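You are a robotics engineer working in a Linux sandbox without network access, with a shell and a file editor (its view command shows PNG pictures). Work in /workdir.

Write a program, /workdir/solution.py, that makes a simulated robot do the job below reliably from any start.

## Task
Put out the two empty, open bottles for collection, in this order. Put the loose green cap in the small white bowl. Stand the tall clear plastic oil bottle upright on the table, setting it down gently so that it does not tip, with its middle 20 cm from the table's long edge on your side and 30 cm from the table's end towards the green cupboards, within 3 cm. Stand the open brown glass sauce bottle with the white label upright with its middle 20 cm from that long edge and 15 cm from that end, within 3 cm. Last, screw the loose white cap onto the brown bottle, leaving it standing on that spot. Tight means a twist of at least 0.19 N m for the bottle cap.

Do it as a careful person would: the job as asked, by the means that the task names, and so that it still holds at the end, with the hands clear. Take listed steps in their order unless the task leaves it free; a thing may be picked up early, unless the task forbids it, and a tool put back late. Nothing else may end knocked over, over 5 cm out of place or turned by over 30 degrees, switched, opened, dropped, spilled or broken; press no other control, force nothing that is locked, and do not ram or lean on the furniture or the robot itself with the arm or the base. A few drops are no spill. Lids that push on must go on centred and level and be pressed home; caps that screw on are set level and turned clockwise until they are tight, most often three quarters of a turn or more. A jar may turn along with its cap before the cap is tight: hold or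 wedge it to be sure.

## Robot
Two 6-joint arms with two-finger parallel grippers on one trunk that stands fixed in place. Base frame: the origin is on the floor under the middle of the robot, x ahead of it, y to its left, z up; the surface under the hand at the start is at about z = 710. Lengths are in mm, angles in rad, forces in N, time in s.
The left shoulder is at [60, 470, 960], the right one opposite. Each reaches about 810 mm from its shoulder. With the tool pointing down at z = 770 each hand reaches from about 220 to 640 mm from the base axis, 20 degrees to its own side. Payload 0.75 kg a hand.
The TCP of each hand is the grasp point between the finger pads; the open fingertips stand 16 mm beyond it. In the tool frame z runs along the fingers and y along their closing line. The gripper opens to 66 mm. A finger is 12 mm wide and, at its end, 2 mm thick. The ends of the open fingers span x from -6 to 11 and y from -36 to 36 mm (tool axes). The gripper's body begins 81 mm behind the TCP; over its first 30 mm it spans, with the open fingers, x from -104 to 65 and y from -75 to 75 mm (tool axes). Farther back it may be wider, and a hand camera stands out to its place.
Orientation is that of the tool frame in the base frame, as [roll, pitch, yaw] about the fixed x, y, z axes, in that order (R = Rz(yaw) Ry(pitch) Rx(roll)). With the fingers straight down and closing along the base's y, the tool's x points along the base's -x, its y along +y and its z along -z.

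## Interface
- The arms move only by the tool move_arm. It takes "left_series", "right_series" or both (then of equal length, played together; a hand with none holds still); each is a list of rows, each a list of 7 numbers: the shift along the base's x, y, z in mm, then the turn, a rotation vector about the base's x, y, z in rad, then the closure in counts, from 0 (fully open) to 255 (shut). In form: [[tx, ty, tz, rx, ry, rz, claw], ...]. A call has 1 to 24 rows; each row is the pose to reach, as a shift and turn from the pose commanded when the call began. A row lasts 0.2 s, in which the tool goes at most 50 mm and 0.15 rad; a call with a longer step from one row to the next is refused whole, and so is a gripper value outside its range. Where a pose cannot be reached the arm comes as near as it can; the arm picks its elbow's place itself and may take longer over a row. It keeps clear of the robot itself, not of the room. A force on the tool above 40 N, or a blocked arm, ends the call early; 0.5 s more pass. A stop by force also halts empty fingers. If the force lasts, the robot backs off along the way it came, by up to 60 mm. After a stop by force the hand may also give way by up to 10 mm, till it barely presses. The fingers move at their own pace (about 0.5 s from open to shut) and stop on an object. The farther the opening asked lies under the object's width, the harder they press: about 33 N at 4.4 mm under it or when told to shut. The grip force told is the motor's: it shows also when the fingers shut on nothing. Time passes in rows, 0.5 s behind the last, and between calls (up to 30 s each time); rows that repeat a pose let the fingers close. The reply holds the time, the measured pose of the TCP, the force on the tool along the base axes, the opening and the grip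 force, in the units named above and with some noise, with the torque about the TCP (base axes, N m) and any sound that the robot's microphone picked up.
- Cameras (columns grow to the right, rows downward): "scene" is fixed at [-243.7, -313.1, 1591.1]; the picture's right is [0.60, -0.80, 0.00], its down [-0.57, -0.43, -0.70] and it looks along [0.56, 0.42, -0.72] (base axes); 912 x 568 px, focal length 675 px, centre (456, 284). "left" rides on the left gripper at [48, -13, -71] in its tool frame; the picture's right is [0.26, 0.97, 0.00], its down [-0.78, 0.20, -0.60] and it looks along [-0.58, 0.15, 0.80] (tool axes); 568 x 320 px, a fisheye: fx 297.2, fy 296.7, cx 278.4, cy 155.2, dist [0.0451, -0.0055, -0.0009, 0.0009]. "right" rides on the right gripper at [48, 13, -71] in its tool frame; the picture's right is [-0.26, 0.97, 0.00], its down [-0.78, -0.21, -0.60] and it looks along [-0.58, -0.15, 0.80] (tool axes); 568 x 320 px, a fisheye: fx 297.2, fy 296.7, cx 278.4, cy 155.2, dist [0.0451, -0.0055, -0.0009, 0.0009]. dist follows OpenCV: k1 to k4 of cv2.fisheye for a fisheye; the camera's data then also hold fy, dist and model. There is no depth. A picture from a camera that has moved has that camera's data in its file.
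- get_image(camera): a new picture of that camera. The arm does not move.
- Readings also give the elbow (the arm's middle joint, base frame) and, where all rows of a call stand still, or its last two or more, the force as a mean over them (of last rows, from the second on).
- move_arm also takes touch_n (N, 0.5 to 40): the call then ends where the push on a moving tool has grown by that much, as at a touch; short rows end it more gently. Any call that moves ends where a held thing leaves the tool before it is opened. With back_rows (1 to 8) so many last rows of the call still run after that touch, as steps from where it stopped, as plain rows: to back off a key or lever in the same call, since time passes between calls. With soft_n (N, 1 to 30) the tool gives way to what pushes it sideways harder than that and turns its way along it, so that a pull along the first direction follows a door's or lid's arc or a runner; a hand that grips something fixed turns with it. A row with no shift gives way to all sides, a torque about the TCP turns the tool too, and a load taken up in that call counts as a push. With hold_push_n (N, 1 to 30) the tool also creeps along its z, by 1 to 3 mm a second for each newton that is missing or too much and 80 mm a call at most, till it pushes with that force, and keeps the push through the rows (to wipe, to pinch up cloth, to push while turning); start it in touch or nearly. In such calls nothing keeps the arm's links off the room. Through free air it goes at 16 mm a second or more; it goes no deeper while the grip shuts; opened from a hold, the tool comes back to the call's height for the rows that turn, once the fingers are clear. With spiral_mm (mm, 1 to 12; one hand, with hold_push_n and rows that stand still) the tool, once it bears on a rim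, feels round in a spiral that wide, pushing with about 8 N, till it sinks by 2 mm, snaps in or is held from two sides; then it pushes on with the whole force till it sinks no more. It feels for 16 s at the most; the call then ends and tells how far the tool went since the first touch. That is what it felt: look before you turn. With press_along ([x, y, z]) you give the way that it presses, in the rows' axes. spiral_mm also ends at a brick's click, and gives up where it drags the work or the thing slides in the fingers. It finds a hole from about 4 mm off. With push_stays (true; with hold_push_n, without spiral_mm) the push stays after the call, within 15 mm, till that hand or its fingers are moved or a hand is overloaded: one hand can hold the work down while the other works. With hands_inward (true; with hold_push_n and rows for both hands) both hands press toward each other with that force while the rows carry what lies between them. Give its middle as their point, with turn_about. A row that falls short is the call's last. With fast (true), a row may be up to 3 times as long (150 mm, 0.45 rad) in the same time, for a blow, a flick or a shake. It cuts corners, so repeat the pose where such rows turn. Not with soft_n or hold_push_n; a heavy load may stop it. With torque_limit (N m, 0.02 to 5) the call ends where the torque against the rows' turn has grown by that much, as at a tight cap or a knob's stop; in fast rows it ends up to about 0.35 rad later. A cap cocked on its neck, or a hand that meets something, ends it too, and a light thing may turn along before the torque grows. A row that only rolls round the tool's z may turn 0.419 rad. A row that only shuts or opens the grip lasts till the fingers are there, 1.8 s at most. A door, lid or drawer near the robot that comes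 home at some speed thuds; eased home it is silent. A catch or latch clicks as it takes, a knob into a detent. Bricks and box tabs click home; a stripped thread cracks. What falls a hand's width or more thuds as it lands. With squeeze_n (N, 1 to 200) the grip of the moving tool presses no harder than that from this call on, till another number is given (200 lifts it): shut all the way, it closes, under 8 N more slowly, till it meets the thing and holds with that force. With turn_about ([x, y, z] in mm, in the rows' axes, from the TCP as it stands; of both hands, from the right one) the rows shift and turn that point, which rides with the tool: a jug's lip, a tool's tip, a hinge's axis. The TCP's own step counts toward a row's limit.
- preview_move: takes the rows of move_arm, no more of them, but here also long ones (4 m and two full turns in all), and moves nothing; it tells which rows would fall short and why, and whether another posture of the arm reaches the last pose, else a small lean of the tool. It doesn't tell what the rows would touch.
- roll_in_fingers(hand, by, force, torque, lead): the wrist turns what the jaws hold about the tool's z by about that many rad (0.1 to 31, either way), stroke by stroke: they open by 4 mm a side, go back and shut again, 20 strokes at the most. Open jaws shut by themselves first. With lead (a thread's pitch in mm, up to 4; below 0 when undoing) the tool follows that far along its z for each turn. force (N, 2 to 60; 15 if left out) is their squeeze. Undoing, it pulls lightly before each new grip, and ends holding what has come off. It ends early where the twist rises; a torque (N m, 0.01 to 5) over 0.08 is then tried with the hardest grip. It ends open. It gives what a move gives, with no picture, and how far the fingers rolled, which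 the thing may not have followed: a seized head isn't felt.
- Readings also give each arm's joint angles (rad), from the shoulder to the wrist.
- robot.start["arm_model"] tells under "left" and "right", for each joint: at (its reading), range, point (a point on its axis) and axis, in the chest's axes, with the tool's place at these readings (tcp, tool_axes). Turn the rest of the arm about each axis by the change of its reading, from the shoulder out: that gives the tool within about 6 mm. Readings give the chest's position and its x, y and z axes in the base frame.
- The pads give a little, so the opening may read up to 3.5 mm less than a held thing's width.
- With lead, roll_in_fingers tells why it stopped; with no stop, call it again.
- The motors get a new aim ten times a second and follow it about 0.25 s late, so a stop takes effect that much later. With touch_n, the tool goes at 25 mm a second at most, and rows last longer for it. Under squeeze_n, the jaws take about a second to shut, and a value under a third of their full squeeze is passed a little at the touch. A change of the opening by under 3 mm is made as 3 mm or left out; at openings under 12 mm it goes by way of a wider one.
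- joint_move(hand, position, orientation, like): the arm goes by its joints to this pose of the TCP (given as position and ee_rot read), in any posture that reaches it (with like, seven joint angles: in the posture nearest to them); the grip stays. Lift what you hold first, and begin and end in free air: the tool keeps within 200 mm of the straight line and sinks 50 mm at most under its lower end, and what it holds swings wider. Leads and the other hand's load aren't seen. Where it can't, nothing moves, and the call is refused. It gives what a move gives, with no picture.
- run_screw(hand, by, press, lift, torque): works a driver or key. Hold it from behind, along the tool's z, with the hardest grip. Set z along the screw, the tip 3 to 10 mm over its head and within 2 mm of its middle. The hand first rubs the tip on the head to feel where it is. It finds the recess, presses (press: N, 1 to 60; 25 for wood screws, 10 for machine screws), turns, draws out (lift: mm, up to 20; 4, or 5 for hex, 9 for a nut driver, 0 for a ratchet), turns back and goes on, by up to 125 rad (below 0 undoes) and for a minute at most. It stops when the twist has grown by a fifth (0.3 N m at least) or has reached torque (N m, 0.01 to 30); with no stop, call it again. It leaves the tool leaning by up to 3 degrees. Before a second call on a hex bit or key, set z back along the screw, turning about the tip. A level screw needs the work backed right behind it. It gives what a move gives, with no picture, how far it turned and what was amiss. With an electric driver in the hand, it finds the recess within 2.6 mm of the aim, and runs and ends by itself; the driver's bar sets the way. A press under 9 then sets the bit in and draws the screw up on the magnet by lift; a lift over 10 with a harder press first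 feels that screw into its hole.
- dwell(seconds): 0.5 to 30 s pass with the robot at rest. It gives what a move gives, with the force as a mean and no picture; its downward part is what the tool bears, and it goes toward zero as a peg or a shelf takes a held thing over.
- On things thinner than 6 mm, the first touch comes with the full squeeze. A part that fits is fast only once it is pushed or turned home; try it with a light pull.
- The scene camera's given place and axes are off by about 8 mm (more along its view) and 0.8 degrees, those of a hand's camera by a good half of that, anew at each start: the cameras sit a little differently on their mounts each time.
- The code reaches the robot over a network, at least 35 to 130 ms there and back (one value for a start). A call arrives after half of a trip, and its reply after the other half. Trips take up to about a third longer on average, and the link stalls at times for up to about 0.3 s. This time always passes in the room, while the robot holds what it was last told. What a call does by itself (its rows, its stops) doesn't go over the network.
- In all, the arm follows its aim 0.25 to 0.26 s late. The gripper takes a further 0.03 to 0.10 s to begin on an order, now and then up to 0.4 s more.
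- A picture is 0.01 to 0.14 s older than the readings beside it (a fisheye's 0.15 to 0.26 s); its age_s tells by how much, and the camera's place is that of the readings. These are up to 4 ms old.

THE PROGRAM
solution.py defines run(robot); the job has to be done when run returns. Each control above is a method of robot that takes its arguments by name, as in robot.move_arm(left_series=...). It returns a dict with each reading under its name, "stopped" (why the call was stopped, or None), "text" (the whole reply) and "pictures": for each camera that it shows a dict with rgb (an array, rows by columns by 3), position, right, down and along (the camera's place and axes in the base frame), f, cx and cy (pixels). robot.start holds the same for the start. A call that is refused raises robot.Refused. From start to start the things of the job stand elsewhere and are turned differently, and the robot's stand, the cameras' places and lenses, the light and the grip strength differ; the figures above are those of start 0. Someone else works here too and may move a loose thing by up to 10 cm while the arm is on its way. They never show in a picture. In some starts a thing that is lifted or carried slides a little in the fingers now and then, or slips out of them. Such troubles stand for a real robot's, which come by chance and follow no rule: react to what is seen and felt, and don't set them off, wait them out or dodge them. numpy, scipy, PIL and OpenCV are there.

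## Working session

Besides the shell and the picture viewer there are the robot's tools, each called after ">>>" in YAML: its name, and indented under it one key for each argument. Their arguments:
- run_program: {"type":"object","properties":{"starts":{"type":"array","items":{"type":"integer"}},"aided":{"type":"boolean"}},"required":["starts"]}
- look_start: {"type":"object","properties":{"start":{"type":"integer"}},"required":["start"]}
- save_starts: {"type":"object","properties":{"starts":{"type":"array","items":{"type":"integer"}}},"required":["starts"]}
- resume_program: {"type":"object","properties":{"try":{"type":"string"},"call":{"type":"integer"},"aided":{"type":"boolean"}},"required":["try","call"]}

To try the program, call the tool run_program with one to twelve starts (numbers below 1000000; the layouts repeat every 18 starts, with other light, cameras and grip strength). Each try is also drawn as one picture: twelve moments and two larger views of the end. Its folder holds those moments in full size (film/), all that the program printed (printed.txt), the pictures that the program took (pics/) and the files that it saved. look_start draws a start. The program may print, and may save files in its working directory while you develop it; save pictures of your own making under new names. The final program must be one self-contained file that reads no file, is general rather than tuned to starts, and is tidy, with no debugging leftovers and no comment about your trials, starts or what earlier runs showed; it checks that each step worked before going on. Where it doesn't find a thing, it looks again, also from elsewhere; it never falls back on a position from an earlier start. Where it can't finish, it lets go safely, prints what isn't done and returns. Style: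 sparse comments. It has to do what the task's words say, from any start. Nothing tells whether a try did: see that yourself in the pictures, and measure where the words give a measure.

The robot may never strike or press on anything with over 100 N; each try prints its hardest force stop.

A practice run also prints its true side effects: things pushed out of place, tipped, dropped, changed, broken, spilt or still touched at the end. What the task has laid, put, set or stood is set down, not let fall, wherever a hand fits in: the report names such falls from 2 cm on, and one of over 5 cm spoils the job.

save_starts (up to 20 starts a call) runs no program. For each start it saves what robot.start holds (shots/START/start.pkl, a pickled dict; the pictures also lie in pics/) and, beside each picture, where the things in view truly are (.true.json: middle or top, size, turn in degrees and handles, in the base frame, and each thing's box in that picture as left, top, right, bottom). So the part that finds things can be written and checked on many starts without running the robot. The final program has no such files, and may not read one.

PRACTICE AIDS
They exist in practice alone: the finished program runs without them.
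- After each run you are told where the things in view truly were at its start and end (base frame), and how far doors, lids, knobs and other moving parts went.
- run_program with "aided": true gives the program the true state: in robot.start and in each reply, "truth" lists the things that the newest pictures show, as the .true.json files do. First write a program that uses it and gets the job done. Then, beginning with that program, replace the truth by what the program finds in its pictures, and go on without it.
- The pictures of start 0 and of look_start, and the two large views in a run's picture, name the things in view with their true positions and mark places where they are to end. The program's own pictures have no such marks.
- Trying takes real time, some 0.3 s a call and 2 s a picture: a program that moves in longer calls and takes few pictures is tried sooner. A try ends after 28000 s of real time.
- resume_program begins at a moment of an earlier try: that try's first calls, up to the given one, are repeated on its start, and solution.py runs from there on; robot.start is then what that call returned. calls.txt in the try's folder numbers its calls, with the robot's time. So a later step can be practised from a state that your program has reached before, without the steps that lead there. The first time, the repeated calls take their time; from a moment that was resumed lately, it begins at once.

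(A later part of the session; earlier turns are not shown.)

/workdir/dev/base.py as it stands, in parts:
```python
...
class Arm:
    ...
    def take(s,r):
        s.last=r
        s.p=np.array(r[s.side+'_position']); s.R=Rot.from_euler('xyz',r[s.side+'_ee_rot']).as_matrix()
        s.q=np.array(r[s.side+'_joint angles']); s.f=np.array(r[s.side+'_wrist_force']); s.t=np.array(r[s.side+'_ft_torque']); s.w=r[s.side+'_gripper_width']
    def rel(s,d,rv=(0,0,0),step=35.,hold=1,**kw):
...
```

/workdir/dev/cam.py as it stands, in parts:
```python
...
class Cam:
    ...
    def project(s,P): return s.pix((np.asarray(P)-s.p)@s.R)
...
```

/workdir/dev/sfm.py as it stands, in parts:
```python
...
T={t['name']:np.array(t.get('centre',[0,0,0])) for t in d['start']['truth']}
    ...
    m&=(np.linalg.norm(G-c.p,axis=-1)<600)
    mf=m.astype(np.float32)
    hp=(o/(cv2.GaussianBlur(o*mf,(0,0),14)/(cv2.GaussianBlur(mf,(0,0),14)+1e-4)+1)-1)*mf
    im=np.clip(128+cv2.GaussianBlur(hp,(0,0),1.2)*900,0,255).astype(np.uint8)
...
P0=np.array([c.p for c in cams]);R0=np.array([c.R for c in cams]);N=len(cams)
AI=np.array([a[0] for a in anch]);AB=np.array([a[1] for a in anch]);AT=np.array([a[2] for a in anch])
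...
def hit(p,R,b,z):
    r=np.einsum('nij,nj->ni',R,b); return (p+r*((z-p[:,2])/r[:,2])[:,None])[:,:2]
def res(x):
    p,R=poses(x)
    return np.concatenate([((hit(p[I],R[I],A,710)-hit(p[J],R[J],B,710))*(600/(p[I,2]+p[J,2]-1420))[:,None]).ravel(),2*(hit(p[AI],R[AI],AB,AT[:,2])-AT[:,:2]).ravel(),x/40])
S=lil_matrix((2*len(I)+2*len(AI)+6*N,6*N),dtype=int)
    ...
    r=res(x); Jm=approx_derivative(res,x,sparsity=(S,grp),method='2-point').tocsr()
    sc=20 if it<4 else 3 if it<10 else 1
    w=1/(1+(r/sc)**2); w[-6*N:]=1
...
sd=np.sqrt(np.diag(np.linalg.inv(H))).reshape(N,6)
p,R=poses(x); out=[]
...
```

```bash
cd /workdir/dev; python3 - <<'E'
s=open('sfm.py').read()
s=s.replace("[((hit(p[I],R[I],A,710)-hit(p[J],R[J],B,710))*(600/(p[I,2]+p[J,2]-1420))[:,None]).ravel(),","[sampson(p,R).ravel(),")
s=s.replace("def res(x):","""def jac(p,R,b):
    r=np.einsum('nij,nj->ni',R,b); t=(710-p[:,2])/r[:,2]
    Pm=np.eye(3)-r[:,:,None]*r[:,None,:]
    D=(np.eye(3)[None,:2]-(r[:,:2]/r[:,2:])[:,:,None]*np.array([0,0,1.]))*t[:,None,None]
    return D@Pm@D.transpose(0,2,1)
def sampson(p,R):
    e=hit(p[I],R[I],A,710)-hit(p[J],R[J],B,710)
    C=(jac(p[I],R[I],A)+jac(p[J],R[J],B))/300**2
    return np.linalg.solve(np.linalg.cholesky(C),e[...,None])[...,0]
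def res(x):""")
s=s.replace("i%2==0","i%3==0").replace("3 if it<10 else 1","3 if it<10 else .7")
open('sfm.py','w').write(s)
E
export OMP_NUM_THREADS=1; (python3 sfm.py ../runs/004_start0 > /tmp/s0 &  python3 sfm.py ../runs/004_start4 > /tmp/s4; wait); cat /tmp/s0 /tmp/s4
```

```text
anchors 21
pairs 706
med 0.44742393310194073 0.9170678294320282
0 r 308 [ 312. -168. 1104.] tilt -0 dtcp [44.1 17.6 -3.6] rot [-1.7  3.9  3.6] sd 4.4
3 l 556 [335. 217. 909.] tilt 30 dtcp [ 31.9  19.5 -14.3] rot [-3.3  7.2  1.5] sd 1.1
6 l 682 [ 397.   83. 1069.] tilt -0 dtcp [ 26.7   5.7 -23.1] rot [-2.2  5.5 -2.3] sd 2.1
9 l 516 [298. 238. 976.] tilt -25 dtcp [ 22.   11.6 -14.4] rot [-4.6  6.7  0.1] sd 1.3
12 l 914 [ 366.   57. 1039.] tilt 1 dtcp [ 32.3  10.3 -17.4] rot [-1.9  8.2 -1.6] sd 1.1
15 l 877 [377. 194. 917.] tilt -0 dtcp [ 20.2  13.6 -17. ] rot [-3.9  7.9  0.2] sd 0.8
18 l 683 [362. 215. 935.] tilt 3 dtcp [ 27.5  10.9 -17.1] rot [-3.9  7.5  0.4] sd 1.0
21 l 681 [334.  85. 880.] tilt -0 dtcp [14.6 12.  -8.5] rot [-2.9  6.4  0.1] sd 0.6
24 l 315 [319. 256. 890.] tilt -24 dtcp [ 19.3   7.5 -11.4] rot [-4.3  8.   1. ] sd 1.0
27 l 910 [331. 191. 968.] tilt 1 dtcp [ 26.7  13.6 -15.2] rot [-3.7  7.7 -0.2] sd 1.0
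30 r 205 [ 391. -201. 1018.] tilt 0 dtcp [ 29.5  11.9 -15.5] rot [-1.1  3.4  4.4] sd 2.1
33 r 209 [397. -58. 960.] tilt 15 dtcp [19.3 26.6 -9.5] rot [-3.7  1.9  3.4] sd 2.1
36 r 384 [393. -96. 905.] tilt -13 dtcp [  8.8  16.2 -13.2] rot [-1.4  2.8  4. ] sd 1.1
39 r 463 [373. -85. 956.] tilt 0 dtcp [21.3 14.  -8.9] rot [-1.7  2.7  4.3] sd 1.0
48 r 630 [ 307.  -59. 1027.] tilt 2 dtcp [32.  14.8 -3.8] rot [-1.6  3.   3.8] sd 1.4
51 r 140 [ 385. -179. 1062.] tilt -0 dtcp [ 40.5   7.3 -13.1] rot [-1.   4.4  4.1] sd 3.4
anchors 31
pairs 1015
med 0.3448557136548151 0.37036098852252053
0 r 453 [ 327. -262. 1127.] tilt -0 dtcp [  7.8  -6.  -10.2] rot [2.7 1.5 1.5] sd 3.4
3 l 607 [334. 219. 908.] tilt 29 dtcp [13.8  1.4 12.1] rot [ 3.2  1.8 -2.4] sd 1.0
6 l 997 [ 398.   83. 1070.] tilt -0 dtcp [9.6 0.4 2.9] rot [ 2.4 -0.4 -1.4] sd 1.4
9 l 859 [297. 239. 973.] tilt -25 dtcp [23.1  4.9 17.6] rot [ 2.3  4.1 -2.5] sd 1.6
12 l 1353 [ 366.   56. 1041.] tilt 1 dtcp [17.7 -0.8  5.3] rot [ 2.9  1.1 -1.7] sd 1.1
15 l 1046 [379. 194. 917.] tilt -0 dtcp [19.7  5.8  8.1] rot [ 2.7  3.7 -2.9] sd 0.9
18 l 1062 [363. 215. 935.] tilt 2 dtcp [22.3  3.8  9.9] rot [ 2.8  3.6 -2.8] sd 1.1
21 l 1002 [336.  85. 886.] tilt -0 dtcp [12.9  3.8  8.9] rot [ 2.   1.8 -2.9] sd 0.7
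24 l 566 [319. 258. 892.] tilt -24 dtcp [14.9 10.4 15. ] rot [ 1.5  4.3 -3.3] sd 1.7
27 l 1134 [330. 192. 966.] tilt 1 dtcp [23.7  5.3 12.6] rot [ 2.7  3.3 -2.7] sd 1.1
30 r 915 [ 390. -202. 1021.] tilt 1 dtcp [11.4 -3.4 -1.8] rot [2.4 3.  0.8] sd 1.4
33 r 1101 [397. -58. 952.] tilt 14 dtcp [14.6 -2.6  6. ] rot [1.1 4.6 0.5] sd 0.7
36 r 690 [395. -94. 905.] tilt -13 dtcp [7.1 0.7 1.7] rot [1.7 3.6 0.4] sd 1.0
39 r 1308 [370. -85. 957.] tilt 1 dtcp [ 8.8 -3.9  2.4] rot [2.1 3.  0.9] sd 0.8
42 r 929 [ 294. -109.  958.] tilt 33 dtcp [ 6.  -8.4 -0.1] rot [0.7 2.  0.5] sd 0.8
48 r 1036 [ 308.  -56. 1027.] tilt 2 dtcp [12.9 -4.7  7.4] rot [1.7 3.6 1.2] sd 1.1
51 r 744 [ 385. -179. 1064.] tilt 0 dtcp [15.6 -6.8 -0.7] rot [2.7 3.3 1.1] sd 2.2
```

```bash
cd /workdir/dev; cat > boxfit.py <<'E'
import json,pickle,itertools
from cam import *
from scipy.optimize import least_squares
def corners(t):
    c=np.array(t['centre']);h=np.array(t['size'])/2
    return c+(np.array(list(itertools.product((-1,1),repeat=3)))*h)@Rot.from_euler('z',t['yaw'],degrees=True).as_matrix().T
for s in range(0,18):
    d=pickle.load(open(f'../shots/{s}/start.pkl','rb'))
    for cn in ('scene','left','right'):
        c=Cam(d['pictures'][cn]);H,W=c.rgb.shape[:2]
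        th=[t for t in json.load(open(f'../shots/{s}/pics/000_{cn}.true.json'))['things'] if 'box' in t and t['tilt']==0]
        p0,R0=c.p.copy(),c.R.copy()
        tcp=np.array(d[cn+'_position']) if cn!='scene' else p0
        def res(x):
            dR=Rot.from_rotvec(x[3:]).as_matrix(); c.R=dR@R0; c.p=tcp+x[:3]+dR@(p0-tcp)
            o=[]
            for t in th:
                uv=c.project(corners(t)); b=np.r_[uv.min(0),uv.max(0)]; tb=np.array(t['box'])
                ok=(tb>1)&(tb<np.array([W,H,W,H])-2)
                o+=list((b-tb)[ok])
            return np.r_[o,x[:3]/20]
        r=least_squares(res,np.zeros(6),loss='soft_l1',x_scale=[1,1,1,.003,.003,.003])
        if len(r.fun)>=14: print(s,cn,len(r.fun)-3,'t',r.x[:3].round(1),'rot',np.degrees(r.x[3:]).round(1),'rms %.1f'%r.fun[:-3].std(),'f',c.f[0])
E
python3 boxfit.py
```

```text
0 scene 24 t [ 28.8  -2.1 113.4] rot [-0.8  4.4 -0.6] rms 8.4 f 675.0
0 left 20 t [ 1.2 -9.   3.2] rot [ 1.   4.1 -0.4] rms 20.6 f 297.2
0 right 13 t [-11.7  33.8   7.8] rot [-5.5 -4.1  3.1] rms 5.3 f 297.2
1 scene 32 t [ -1.7 -25.5  38. ] rot [-0.4  0.4  0.6] rms 8.0 f 743.0
1 left 27 t [-88.   -3.7   1.9] rot [ -2.7 -12.1  -2.9] rms 27.3 f 297.2
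1 right 22 t [-131.5   91.6   -3.4] rot [-10.3 -16.6  -4.1] rms 26.9 f 297.2
2 scene 20 t [-20.9 -41.  110.3] rot [-1.9  3.   0.5] rms 7.2 f 780.3
2 left 19 t [ 58.3 -32.2  39.3] rot [ 3.3 11.5  2. ] rms 14.7 f 297.2
2 right 16 t [-47.3  49.9  28.4] rot [-7.3 -5.9 -2.1] rms 27.8 f 297.2
3 scene 32 t [-10.1 -11.1  99.7] rot [-1.1  3.2 -0.7] rms 18.4 f 780.3
3 left 29 t [-55.   -4.1 -11.1] rot [-0.5 -7.2 -2.5] rms 30.5 f 297.2
3 right 23 t [-56.4  23.1  11.7] rot [-0.1 -9.7 -1.5] rms 17.2 f 297.2
4 scene 32 t [-41.8  -0.5  53.7] rot [ 0.1  0.3 -1.7] rms 13.0 f 780.3
4 left 27 t [ -3.4 -17.9  19.3] rot [ 5.3 -0.8 -1. ] rms 24.3 f 297.2
4 right 23 t [-186.7   91.6  -58.6] rot [ -6.5 -24.3  -6.8] rms 15.9 f 297.2
5 scene 28 t [ 9.6 -9.7 53.5] rot [ 0.7  2.5 -0.3] rms 6.8 f 373.0
5 left 25 t [-28.4  -6.5  19.4] rot [-0.9  0.9  2.8] rms 18.0 f 297.2
5 right 20 t [-31.1  15.1  18.2] rot [-2.3  0.6 -1.5] rms 19.0 f 297.2
6 scene 24 t [-52.9  -8.5  42.7] rot [-0.3 -0.8 -0.1] rms 9.9 f 780.3
6 left 19 t [-19.4 -39.9  20.1] rot [1.4 1.7 4.8] rms 11.6 f 297.2
6 right 19 t [-64.5  35.7   3.2] rot [-9.5 -8.7 -0.9] rms 18.7 f 297.2
7 scene 32 t [-11.9   8.5  68. ] rot [-0.6  1.7 -1.4] rms 16.8 f 780.3
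7 left 26 t [  9.4 -92.8  39. ] rot [11.4  8.1  5.2] rms 14.8 f 297.2
7 right 29 t [-60.2  27.5 -18.7] rot [-2.7 -8.  -2.1] rms 28.1 f 297.2
8 scene 20 t [ -3.8 -32.6  94.3] rot [-1.7  3.1  0.1] rms 5.2 f 780.3
8 left 17 t [-39.2 -19.7   7.7] rot [ 0.7 -6.6  0.1] rms 18.2 f 297.2
8 right 14 t [-35.6  34.4  27.6] rot [-8.4 -6.3  4.6] rms 32.4 f 297.2
9 scene 28 t [-52.6  23.9  85.3] rot [-2.1  0.7 -2.4] rms 17.5 f 780.3
9 left 27 t [-73.4  -8.2  -4.9] rot [ -1.3 -13.7  -1.7] rms 29.1 f 297.2
9 right 23 t [-43.9   6.4   8.3] rot [ 0.2 -6.3 -1.1] rms 37.4 f 297.2
10 scene 32 t [-35.3  17.6  10.3] rot [-0.4 -1.2 -0.1] rms 6.2 f 387.5
10 left 28 t [-26.9 -12.9  26.7] rot [0.8 0.5 1.5] rms 32.0 f 297.2
10 right 23 t [-211.7   25.5  -99.1] rot [  3.5 -24.  -10.1] rms 18.0 f 297.2
11 scene 24 t [-27.2 -29.3  47.9] rot [ 0.6 -0.   0.1] rms 12.9 f 780.3
11 left 20 t [ 28.1 -49.8  38. ] rot [7.5 6.7 4.8] rms 11.6 f 297.2
11 right 14 t [97.5 -1.8  2. ] rot [-0.9 11.9  4.1] rms 27.2 f 297.2
12 scene 32 t [-64.   -5.6  45. ] rot [-0.8 -0.1 -1.6] rms 12.1 f 780.3
12 left 28 t [-71.6 -15.8  -4.6] rot [ 1.5 -9.  -0.9] rms 27.8 f 297.2
12 right 25 t [-115.7   48.6  -15.4] rot [  0.6 -13.7  -2.2] rms 17.5 f 297.2
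13 scene 32 t [-46.   31.9  31.9] rot [ 0.4 -0.1  1.1] rms 15.8 f 780.3
13 left 26 t [-33.3  24.3  40.3] rot [-3.4 -0.6 -1.1] rms 35.5 f 297.2
13 right 29 t [-27.2  34.6   0.3] rot [-6.5 -7.8 -0.4] rms 31.8 f 297.2
14 scene 24 t [-13.1   1.2  92.7] rot [-1.5  3.5 -1.3] rms 10.5 f 780.3
14 left 21 t [-115.9   -7.5  -22.4] rot [  3.9 -16.    2.5] rms 21.4 f 297.2
14 right 19 t [-107.2   48.1   22.6] rot [ -7.2 -14.2  -2.9] rms 14.4 f 297.2
15 scene 32 t [143.8   5.4 152. ] rot [-1.8  5.6  0.9] rms 15.1 f 780.3
15 left 24 t [ -8.3 -20.6   5.9] rot [2.8 0.4 1.3] rms 23.4 f 297.2
15 right 22 t [-41.4  18.7 -21.5] rot [-0.2 -5.8 -3.5] rms 21.8 f 297.2
16 scene 24 t [ 8.4 -5.5 32.6] rot [ 1.   0.8 -0.1] rms 10.0 f 717.5
16 left 21 t [-58.8 -18.9  -7.6] rot [-1.2 -6.8 -0.8] rms 24.9 f 297.2
16 right 16 t [-65.2  30.   23.4] rot [-5.6 -5.7 -7.9] rms 10.9 f 297.2
17 scene 20 t [-13.1  52.4  77.2] rot [1.  0.8 0.7] rms 3.2 f 626.5
17 left 15 t [-11.7 -21.3  12.8] rot [ 3.2  0.1 -0.6] rms 7.3 f 297.2
17 right 16 t [-22.   30.2  11.1] rot [-5.7 -5.2 -0.8] rms 10.8 f 297.2
```

```bash
cd /workdir/dev; python3 - <<'E'
s=open('sfm.py').read()
s=s.replace("    mf=m.astype(np.float32)\n","    mo=T['wooden mortar']; m&=~((gx>mo[0]-150)&(gy>mo[1]-230))\n    mf=m.astype(np.float32)\n")
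s=s.replace("i%3==0","i%4==0")
open('sfm.py','w').write(s)
E
rm ../runs/004*/matches.pkl
export OMP_NUM_THREADS=1; (python3 sfm.py ../runs/004_start0 > /tmp/s0 &  python3 sfm.py ../runs/004_start4 > /tmp/s4; wait); cat /tmp/s0 /tmp/s4; python3 -c "
import cv2,numpy as np
cv2.imwrite('/tmp/a.png',np.vstack([cv2.imread('/tmp/o8.png')[:520],cv2.imread('/tmp/o9.png')[:400]]))"
```

```text
anchors 21
pairs 561
med 0.3312540216092513 0.4635735247568391
0 r 258 [ 312. -168. 1104.] tilt -0 dtcp [ 5.1 14.8 -6.1] rot [-1.9 -2.1  3.3] sd 4.9
4 l 161 [377. 152. 971.] tilt 18 dtcp [ 3.4 10.  -9.5] rot [-0.7  2.4  0.3] sd 2.4
8 l 428 [ 356.  141. 1034.] tilt 1 dtcp [ 4.6  4.2 -8.5] rot [-1.4  2.  -0.8] sd 1.7
12 l 563 [ 366.   57. 1039.] tilt 1 dtcp [ 2.4 10.7 -9.2] rot [-1.4  2.5 -1.6] sd 1.9
16 l 256 [401. 174. 962.] tilt 13 dtcp [ 9.6  5.  -8.1] rot [-1.7  1.2  0.3] sd 2.3
20 l 296 [366. 106. 965.] tilt 18 dtcp [  0.1  12.  -11.3] rot [-0.6  2.3  0.1] sd 2.3
24 l 202 [319. 256. 890.] tilt -24 dtcp [-1.2  5.9 -5.2] rot [-2.4  1.3  1. ] sd 1.7
28 r 410 [322. -48. 928.] tilt -25 dtcp [  0.4   5.5 -10. ] rot [ 0.7 -2.   3.9] sd 1.5
32 r 451 [ 320. -136. 1015.] tilt -18 dtcp [ 2.6  4.3 -8.6] rot [ 0.6 -1.5  4. ] sd 1.9
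36 r 457 [393. -96. 905.] tilt -13 dtcp [-1.4  8.1 -8.1] rot [ 0.  -1.3  4. ] sd 0.9
44 r 201 [ 372. -163.  979.] tilt -1 dtcp [ 5.8  3.8 -5.6] rot [-0.7 -1.6  4.5] sd 2.0
48 r 689 [ 307.  -59. 1027.] tilt 2 dtcp [ 5.5  5.9 -5.5] rot [-0.6 -2.1  4. ] sd 1.3
52 r 555 [ 295.  -56. 1002.] tilt 1 dtcp [ 5.1  6.3 -5. ] rot [-0.6 -2.2  4. ] sd 1.3
anchors 31
pairs 860
med 0.2651983546538693 0.2979665876047761
0 r 489 [ 327. -262. 1127.] tilt -0 dtcp [-3.  10.4 -3.5] rot [0.7 0.3 0.8] sd 3.3
4 l 570 [377. 150. 974.] tilt 19 dtcp [8.8 4.3 1.6] rot [ 2.6 -0.8 -2.6] sd 1.9
8 l 990 [ 358.  140. 1037.] tilt 1 dtcp [10.2  2.4 -0.6] rot [ 2.2 -0.7 -2.3] sd 2.4
12 l 1087 [ 366.   56. 1041.] tilt 1 dtcp [ 2.9  2.6 -4.1] rot [ 2.4 -1.9 -1.8] sd 2.3
20 l 901 [366. 109. 959.] tilt 17 dtcp [6.3 4.7 0.5] rot [ 2.6 -1.3 -2.5] sd 1.3
24 l 413 [319. 258. 892.] tilt -24 dtcp [ 4.6  6.6 -0.7] rot [ 1.5  0.1 -3.2] sd 2.4
28 r 386 [322. -48. 929.] tilt -25 dtcp [2.2 2.5 1.3] rot [1.5 1.1 0.3] sd 1.7
32 r 633 [ 324. -136. 1013.] tilt -18 dtcp [-0.9  2.7 -2.1] rot [1.6 0.9 0.5] sd 2.0
36 r 586 [395. -94. 905.] tilt -13 dtcp [-0.9  2.  -0.8] rot [1.5 1.1 0.4] sd 1.0
40 r 670 [ 331. -233. 1076.] tilt -0 dtcp [0.3 4.4 0.2] rot [1.3 1.  0.8] sd 1.7
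44 r 979 [ 371. -162.  976.] tilt -1 dtcp [-0.   3.2  0. ] rot [1.2 0.9 0.4] sd 1.0
48 r 863 [ 308.  -56. 1027.] tilt 2 dtcp [-0.6  1.9 -2.1] rot [0.9 0.9 0.9] sd 1.1
52 r 939 [ 298.  -57. 1002.] tilt 1 dtcp [ 0.8  1.6 -0.9] rot [0.7 1.1 0.6] sd 1.0
```

View /tmp/a.png

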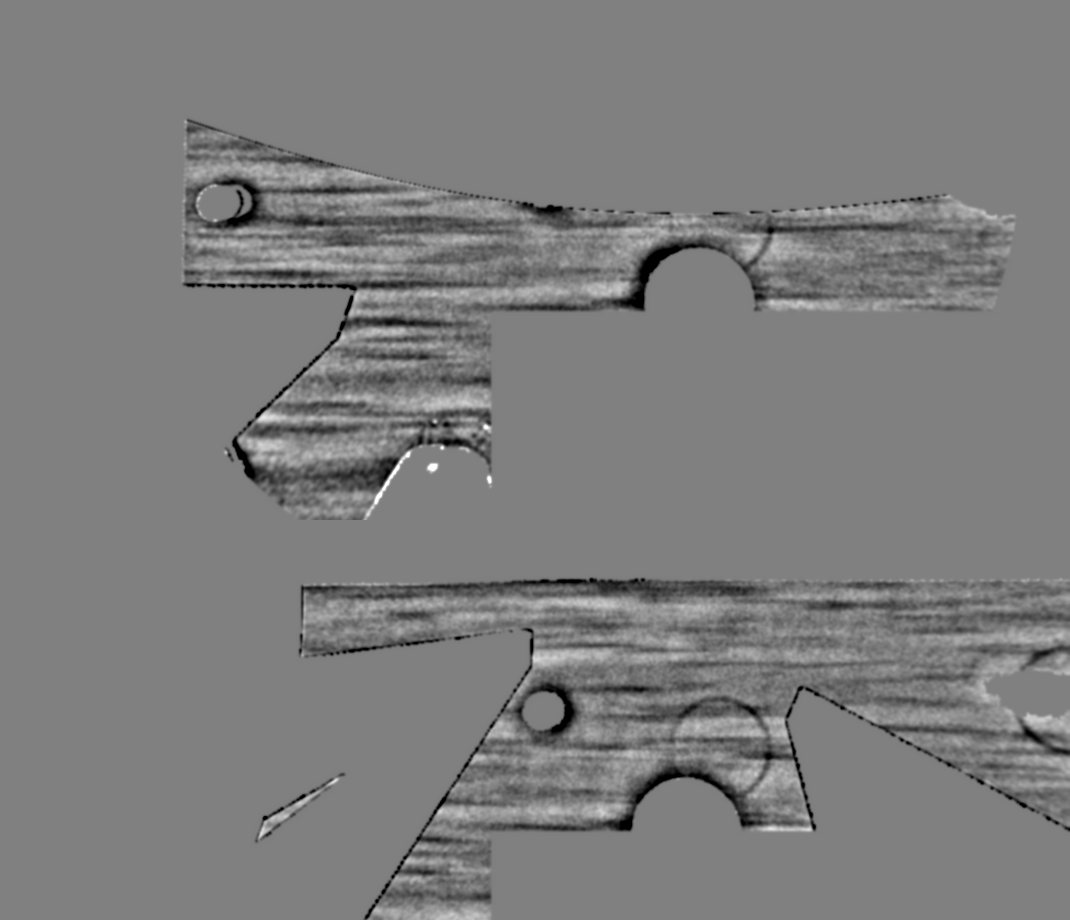

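```bash
cd /workdir/dev; cat >> sfm.py <<'E'
def fk(m,q):
    R=np.eye(3);t=np.zeros(3)
    for k in range(7):
        if k==2: continue
        r=Rot.from_rotvec(np.array(m['axis'][k])*(q[k]-m['at'][k])).as_matrix(); a=np.array(m['point'][k])
        t=t+R@(a-r@a); R=R@r
    return R@np.array(m['tcp'])+t+[0,0,960],R@np.array(m['tool_axes']).T
AM=d['start']['arm_model']
e=np.array([fk(AM[l['side']],l['q'])[0]-l['p'] for l in L]); print('fk err',e.mean(0),e.std(0))
def lever(m,q):
    a2=q[1]+.196;a3=q[1]+q[3]; w=np.sin(a3)*np.cos(q[5])+np.cos(a3)*np.sin(q[5])*np.cos(q[4])
    return np.array([.45*np.sin(a2)+.4*np.sin(a3)+.15*w,.7*np.sin(a3)+.3*w,w])
def mposes(y,mode):
    p=[];R=[]
    for i,l in enumerate(L):
        z=y[:15] if l['side']=='left' else y[15:]; m=AM[l['side']]
        dq=np.insert(z[:6],2,0)/300
        if mode==0: dq*=0
        if mode==2: dq[[1,3,5]]+=z[12:15]*lever(m,l['q'])/300
        pa,Ra=fk(m,l['q']);pb,Rb=fk(m,l['q']+dq); dR=Rb@Ra.T
        Rt=dR@l['R']; pt=l['p']+pb-pa
        p.append(pt+Rt@(l['R'].T@(P0[i]-l['p'])+z[6:9])); R.append(Rt@Rot.from_rotvec(z[9:12]/300).as_matrix()@l['R'].T@R0[i])
    return np.array(p),np.array(R)
print('free cost',np.log1p((r[:-6*N]/.7)**2).sum())
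for mode in (0,1,2):
    def mres(y):
        p,R=mposes(y,mode)
        return np.concatenate([sampson(p,R).ravel(),2*(hit(p[AI],R[AI],AB,AT[:,2])-AT[:,:2]).ravel(),y/15])
    y=np.zeros(30)
    for it in range(12):
        rr=mres(y);Jm=np.array([(mres(y+1e-3*v)-rr)/1e-3 for v in np.eye(30)]).T
        w=1/(1+(rr/(10 if it<3 else 2 if it<6 else .7))**2);w[-30:]=1
        y=y-np.linalg.solve(Jm.T@(Jm*w[:,None]),Jm.T@(w*rr))
    rr=mres(y); pm,Rm=mposes(y,mode); good=sd[:,:3].max(1)<2.5
    print('mode',mode,'cost',np.log1p((rr[:-30]/.7)**2).sum(),'med',np.median(abs(rr)),'pos dev',(pm-p)[good].std(0),'rot dev',np.degrees(Rot.from_matrix(Rm@R.transpose(0,2,1)).as_rotvec())[good].std(0))
    for z in (y[:15],y[15:]): print('   dq',np.degrees(z[:6]/300).round(1),'t',z[6:9].round(1),'r',np.degrees(z[9:12]/300).round(1),'sag',np.degrees(z[12:]/300).round(1))
E
export OMP_NUM_THREADS=1; (python3 sfm.py ../runs/004_start0 -q > /tmp/s0 &  python3 sfm.py ../runs/004_start4 -q > /tmp/s4; wait); cat /tmp/s0 /tmp/s4
```

```text
anchors 21
pairs 561
med 0.3312540216092513 0.4635735247568391
fk err [-0.02  0.03  0.07] [0.25 0.24 0.3 ]
free cost 12943.690206889672
mode 0 cost 41976.10742567801 med 1.9825814443521905 pos dev [2.82 2.5  2.43] rot dev [0.57 0.61 0.9 ]
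   dq [0. 0. 0. 0. 0. 0.] t [-1.5 15.4  2.4] r [1.2 0.8 1.1] sag [0. 0. 0.]
   dq [0. 0. 0. 0. 0. 0.] t [-6.4  5.7  6.8] r [ 0.7 -1.9 -3.9] sag [0. 0. 0.]
mode 1 cost 14168.72217300965 med 0.39155345589630647 pos dev [1.44 2.14 1.64] rot dev [0.26 0.21 0.13]
   dq [-1.3 -0.2  0.1  3.4 -0.  -4.1] t [-1.6  6.9 11.4] r [-0.6 -0.5 -2.4] sag [0. 0. 0.]
   dq [ 0.9  0.1 -0.2 -1.9 -0.3  0.2] t [-3.7  1.9  6.1] r [ 0.3 -0.5 -3.6] sag [0. 0. 0.]
mode 2 cost 14056.501514178477 med 0.38276572894317074 pos dev [1.61 2.14 1.58] rot dev [0.26 0.21 0.13]
   dq [-1.3 -0.8  0.5  3.5 -0.2 -3.6] t [-2.   6.6 11.1] r [-0.7 -0.4 -2. ] sag [ 0.6 -0.2  0. ]
   dq [ 0.9  0.1 -0.2 -1.8 -0.4  0.1] t [-3.7  2.2  5.6] r [ 0.3 -0.5 -3.6] sag [ 0.1 -0.1 -0.1]
anchors 31
pairs 860
med 0.2651983546538693 0.2979665876047761
fk err [0.06 0.04 0.03] [0.26 0.25 0.31]
free cost 18765.426172177213
mode 0 cost 62542.01540770154 med 1.2843388371681275 pos dev [3.44 3.5  2.76] rot dev [0.37 0.62 0.65]
   dq [0. 0. 0. 0. 0. 0.] t [-5.4 -4.9  6.8] r [-2.  -0.3  1.6] sag [0. 0. 0.]
   dq [0. 0. 0. 0. 0. 0.] t [ 6.  -2.9 -0.5] r [-0.7  0.2 -0.9] sag [0. 0. 0.]
mode 1 cost 20616.100016908116 med 0.31017999688706244 pos dev [1.77 2.06 1.95] rot dev [0.23 0.3  0.12]
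   dq [ 0.5 -0.1  0.2 -1.9  0.6 -1.1] t [-2.8  4.8  2.7] r [-0.  -0.3  0.6] sag [0. 0. 0.]
   dq [-0.5  0.2 -0.2  1.6  0.3 -4.7] t [-0.8  4.4 -1.2] r [-0.2 -0.3  3.2] sag [0. 0. 0.]
mode 2 cost 20455.671395808964 med 0.30788168120228254 pos dev [1.64 1.98 1.9 ] rot dev [0.22 0.3  0.12]
   dq [ 0.6 -0.   0.3 -1.9  0.7 -1.1] t [-2.7  4.6  2.1] r [-0.  -0.3  0.6] sag [ 0.  -0.1 -0.1]
   dq [-0.5 -0.6  0.4  1.6  0.1 -2.5] t [-0.5  3.5 -0.7] r [-0.1 -0.2  1.1] sag [ 0.6 -0.2  0. ]
```

```bash
cd /workdir/dev; cat > tips.py <<'E'
import pickle
from cam import *
rows=[]
for s in (0,7,13):
    d=pickle.load(open(f'../shots/{s}/start.pkl','rb')); row=[]
    for cn in ('left','right'):
        c=Cam(d['pictures'][cn]); p=np.array(d[cn+'_position']);R=Rot.from_euler('xyz',d[cn+'_ee_rot']).as_matrix()
        if s<8: print(cn,R.T@(c.p-p),(R.T@c.R).round(3).tolist())
        for sy in (-1,1):
            uv=c.project(p+np.array([[6,33*sy,16],[-6,33*sy,16],[0,33*sy,0]])@R.T)
            o=(uv[0]-[40,25]).astype(int)
            im=(255*(c.rgb/255.)**.6).astype(np.uint8)[o[1]:o[1]+80,o[0]:o[0]+80]
            im=cv2.resize(im,None,fx=5,fy=5,interpolation=cv2.INTER_CUBIC)
            for u,col in zip(uv,((255,0,0),(0,255,0),(0,0,255))): cv2.circle(im,tuple(((u-o+.5)*5).astype(int).tolist()),3,col,-1)
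            row.append(im)
    rows.append(np.hstack(row))
cv2.imwrite('/tmp/a.png',np.vstack(rows)[...,::-1])
E
python3 tips.py
```

```text
left [ 49.26 -12.55 -70.13] [[0.256, -0.776, -0.577], [0.967, 0.205, 0.153], [-0.0, -0.597, 0.802]]
right [ 46.68  12.66 -70.89] [[-0.256, -0.776, -0.577], [0.967, -0.205, -0.152], [-0.001, -0.597, 0.803]]
left [ 48.34 -11.87 -70.22] [[0.256, -0.776, -0.576], [0.967, 0.206, 0.153], [-0.0, -0.596, 0.803]]
right [ 47.93  11.57 -70.76] [[-0.256, -0.776, -0.576], [0.967, -0.205, -0.152], [-0.0, -0.596, 0.803]]
```

View /tmp/a.png

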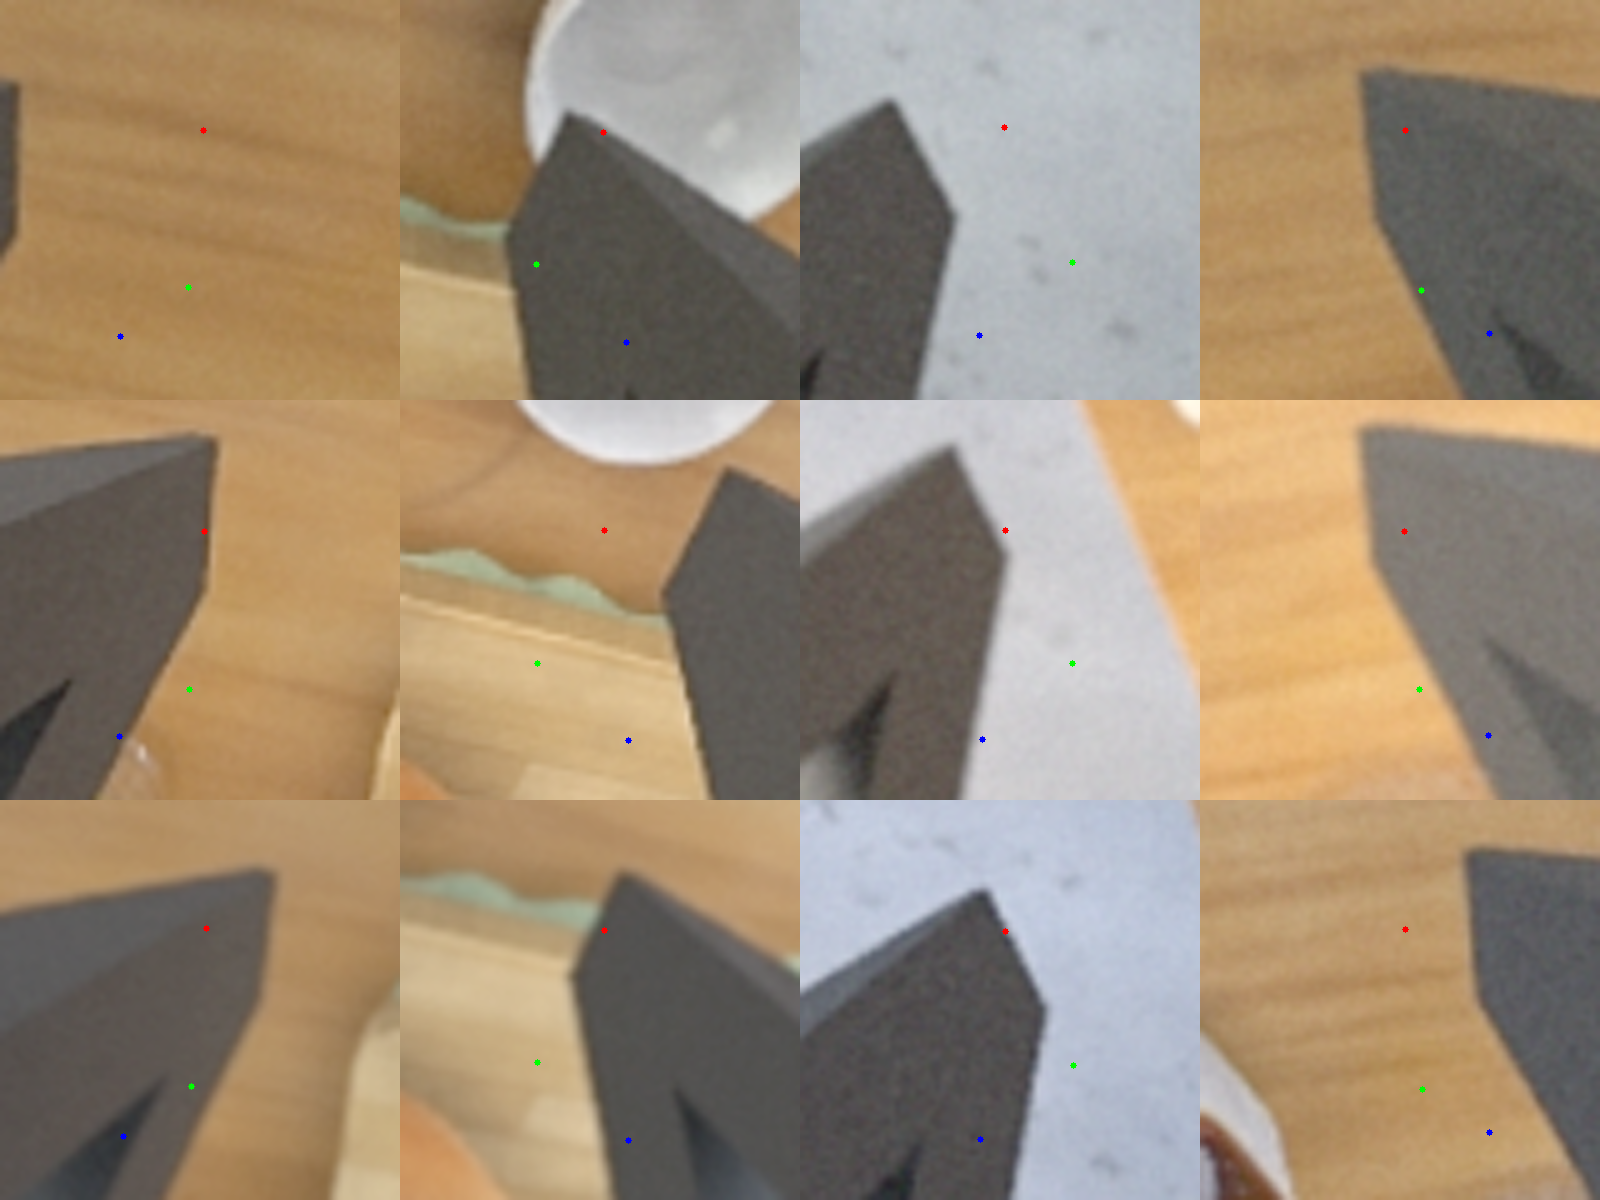

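>>> save_starts:
  starts: [18,19,20,21,22,23,24,25,26,27,28,29,30,31,32,33,34,35,36,37]

```text
shots/18: start.pkl, pics/000_scene.true.json, pics/000_right.true.json, pics/000_left.true.json
shots/19: start.pkl, pics/000_scene.true.json, pics/000_right.true.json, pics/000_left.true.json
shots/20: start.pkl, pics/000_scene.true.json, pics/000_right.true.json, pics/000_left.true.json
shots/21: start.pkl, pics/000_scene.true.json, pics/000_right.true.json, pics/000_left.true.json
shots/22: start.pkl, pics/000_scene.true.json, pics/000_right.true.json, pics/000_left.true.json
shots/23: start.pkl, pics/000_scene.true.json, pics/000_right.true.json, pics/000_left.true.json
shots/24: start.pkl, pics/000_scene.true.json, pics/000_right.true.json, pics/000_left.true.json
shots/25: start.pkl, pics/000_scene.true.json, pics/000_right.true.json, pics/000_left.true.json
shots/26: start.pkl, pics/000_scene.true.json, pics/000_right.true.json, pics/000_left.true.json
shots/27: start.pkl, pics/000_scene.true.json, pics/000_right.true.json, pics/000_left.true.json
shots/28: start.pkl, pics/000_scene.true.json, pics/000_right.true.json, pics/000_left.true.json
shots/29: start.pkl, pics/000_scene.true.json, pics/000_right.true.json, pics/000_left.true.json
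shots/30: start.pkl, pics/000_scene.true.json, pics/000_right.true.json, pics/000_left.true.json
shots/31: start.pkl, pics/000_scene.true.json, pics/000_right.true.json, pics/000_left.true.json
shots/32: start.pkl, pics/000_scene.true.json, pics/000_right.true.json, pics/000_left.true.json
shots/33: start.pkl, pics/000_scene.true.json, pics/000_right.true.json, pics/000_left.true.json
shots/34: start.pkl, pics/000_scene.true.json, pics/000_right.true.json, pics/000_left.true.json
shots/35: start.pkl, pics/000_scene.true.json, pics/000_right.true.json, pics/000_left.true.json
shots/36: start.pkl, pics/000_scene.true.json, pics/000_right.true.json, pics/000_left.true.json
shots/37: start.pkl, pics/000_scene.true.json, pics/000_right.true.json, pics/000_left.true.json
```

```bash
cd /workdir/dev; cat > fing.py <<'E'
import pickle,itertools
from cam import *
from scipy.optimize import least_squares
from scipy.ndimage import map_coordinates
def sample(img,uv):
    uv=np.asarray(uv,np.float32); sh=uv.shape[:-1]; m=uv.reshape(-1,sh[-1],2) if len(sh)>1 else uv[None]
    return cv2.remap(img,m[...,0],m[...,1],cv2.INTER_LINEAR,borderMode=cv2.BORDER_REPLICATE).reshape(sh+img.shape[2:])
def edges(img,uv,n,reach):
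    s=np.arange(-reach-1,reach+1.01,.25)
    pr=sample(img,uv[:,None]+n[:,None]*s[:,None])
    g=np.linalg.norm(pr[:,8:]-pr[:,:-8],axis=-1); s=s[4:-4]
    k=g.argmax(1); w=np.clip(g-.7*g.max(1,keepdims=True),0,None)*(abs(np.arange(len(s))-k[:,None])<=6)
    return (w*s).sum(1)/(w.sum(1)+1e-9),g.max(1)
V=[]
for s in range(38):
    d=pickle.load(open(f'../shots/{s}/start.pkl','rb'))
    for cn in ('left','right'):
        c=Cam(d['pictures'][cn]); p=np.array(d[cn+'_position']);R=Rot.from_euler('xyz',d[cn+'_ee_rot']).as_matrix()
        c.p=R.T@(c.p-p); c.R=R.T@c.R; c.side=cn; c.img=cv2.GaussianBlur(c.rgb.astype(np.float32),(0,0),.7); c.w=d[cn+'_gripper_width']; V.append(c)
print('given',[ (np.mean([c.p for c in V if c.side==k],0),np.std([c.p for c in V if c.side==k],0)) for k in('left','right')])
def segs(g):
    A=np.array([g[0],33,g[1]]);B=np.array([g[2],33,g[3]])
    C=A+[0,2,0]; D=C+[g[4],g[5],-25]; E=B+[g[6],0,-25]
    return [(D,C),(A,B),(B,E)]
def model(g):
    P=[];Q=[]
    t=np.linspace(.15,.85,8)[:,None]
    for sy in (1,-1):
        for a,b in segs(g):
            p=(a+(b-a)*t)*[1,sy,1]; P.append(p); Q.append(p+(b-a)*[1,sy,1]*.01)
    return np.vstack(P),np.vstack(Q),np.repeat([1,-1],24)
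def proj(c,g,t):
    P,Q,sg=model(g); u=c.project(P-t); d=c.project(Q-t)-u; d/=np.linalg.norm(d,axis=-1,keepdims=True)
    return u,np.stack([d[:,1],-d[:,0]],-1)*-sg[:,None]
g=np.array([11,16,-1,16,4,10,-6.])
T=np.zeros((len(V),3))
grid=np.array(list(itertools.product(np.arange(-12,12.1,1),repeat=3)))
for it in range(7):
    obs=[]
    for i,c in enumerate(V):
        if it in(0,2):
            P,_,_=model(g); u,n=proj(c,g,np.zeros(3)); U=c.project(P-grid[:,None]); gr=np.log(c.img.sum(-1)+30)
            sc=np.clip(sample(gr,U+3*n)-sample(gr,U-3*n),-.3,.5).mean(1); T[i]=grid[sc.argmax()]
        u,n=proj(c,g,T[i]); o,st=edges(c.img,u,n,8 if it<2 else 3); obs.append((u+n*o[:,None],n))
    def res(x):
        T=x[7:].reshape(-1,3); P=model(x[:7])[0]
        return np.r_[np.concatenate([((c.project(P-T[i])-obs[i][0])*obs[i][1]).sum(1) for i,c in enumerate(V)]),T.mean(0)*30]
    r=least_squares(res,np.r_[g,T.ravel()],loss='soft_l1',f_scale=.4,max_nfev=6)
    g=r.x[:7];T=r.x[7:].reshape(-1,3); print(g,np.median(abs(r.fun)))
print(T[0::2].mean(0),T[1::2].mean(0),T.std(0),abs(T).max(0)); print('cam axes sd',np.std([t@c.R for t,c in zip(T,V)],0)); print(T[[0,1,8,9]])
print(np.sort(np.sqrt((r.fun[:-3].reshape(len(V),-1)**2).mean(1)))[::-1][:10]); print(r.fun[:-3].reshape(len(V),-1).mean(0))
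E
time python3 fing.py
```

```text
given [(array([ 47.76, -12.52, -69.91]), array([0.92, 0.69, 0.88])), (array([ 48.23,  12.53, -70.75]), array([0.84, 0.86, 0.15]))]
[ 9.65 17.49 -0.08 17.7   5.16 10.31 -4.94] 0.48829242964140074
[ 9.52 17.61 -0.25 17.65  5.29  9.98 -4.87] 0.29274270611002373
[ 9.47 17.78 -0.47 17.93  5.55  9.89 -4.56] 0.6582453602464268
[ 9.25 17.7  -0.47 17.93  5.41  9.84 -4.56] 0.4366333569516754
[ 8.05 16.39 -1.74 16.47  5.26 10.06 -4.83] 0.299073252718153
[ 8.15 16.34 -1.64 16.4   5.25 10.06 -4.82] 0.2944535785087703
[ 8.42 16.06 -1.38 16.12  5.24 10.1  -4.82] 0.2906510433999127
[ 1.49  0.07 -0.74] [-1.4  -0.17  0.67] [4.21 3.18 5.23] [12.29  8.55 13.19]
cam axes sd [3.01 2.88 6.14]
[[-3.45  8.55 10.64]
 [-4.06  3.59  5.33]
 [-2.39  3.98  2.  ]
 [-1.35  2.5  -0.26]]
[1.26 1.17 1.1  1.08 0.95 0.93 0.91 0.89 0.84 0.84]
[-0.05 -0.05 -0.05 -0.05 -0.12 -0.13 -0.1  -0.07 -0.16 -0.17 -0.17 -0.18 -0.2  -0.22 -0.23 -0.22 -0.15 -0.    0.12  0.23  0.35  0.47  0.54  0.69  0.02  0.05  0.06  0.07
  0.04  0.07  0.08  0.08 -0.13 -0.14 -0.12 -0.14 -0.14 -0.16 -0.17 -0.17 -0.05  0.04  0.12  0.21  0.31  0.41  0.48  0.6 ]
real	0m20.285s
user	0m23.659s
sys	0m0.891s
```

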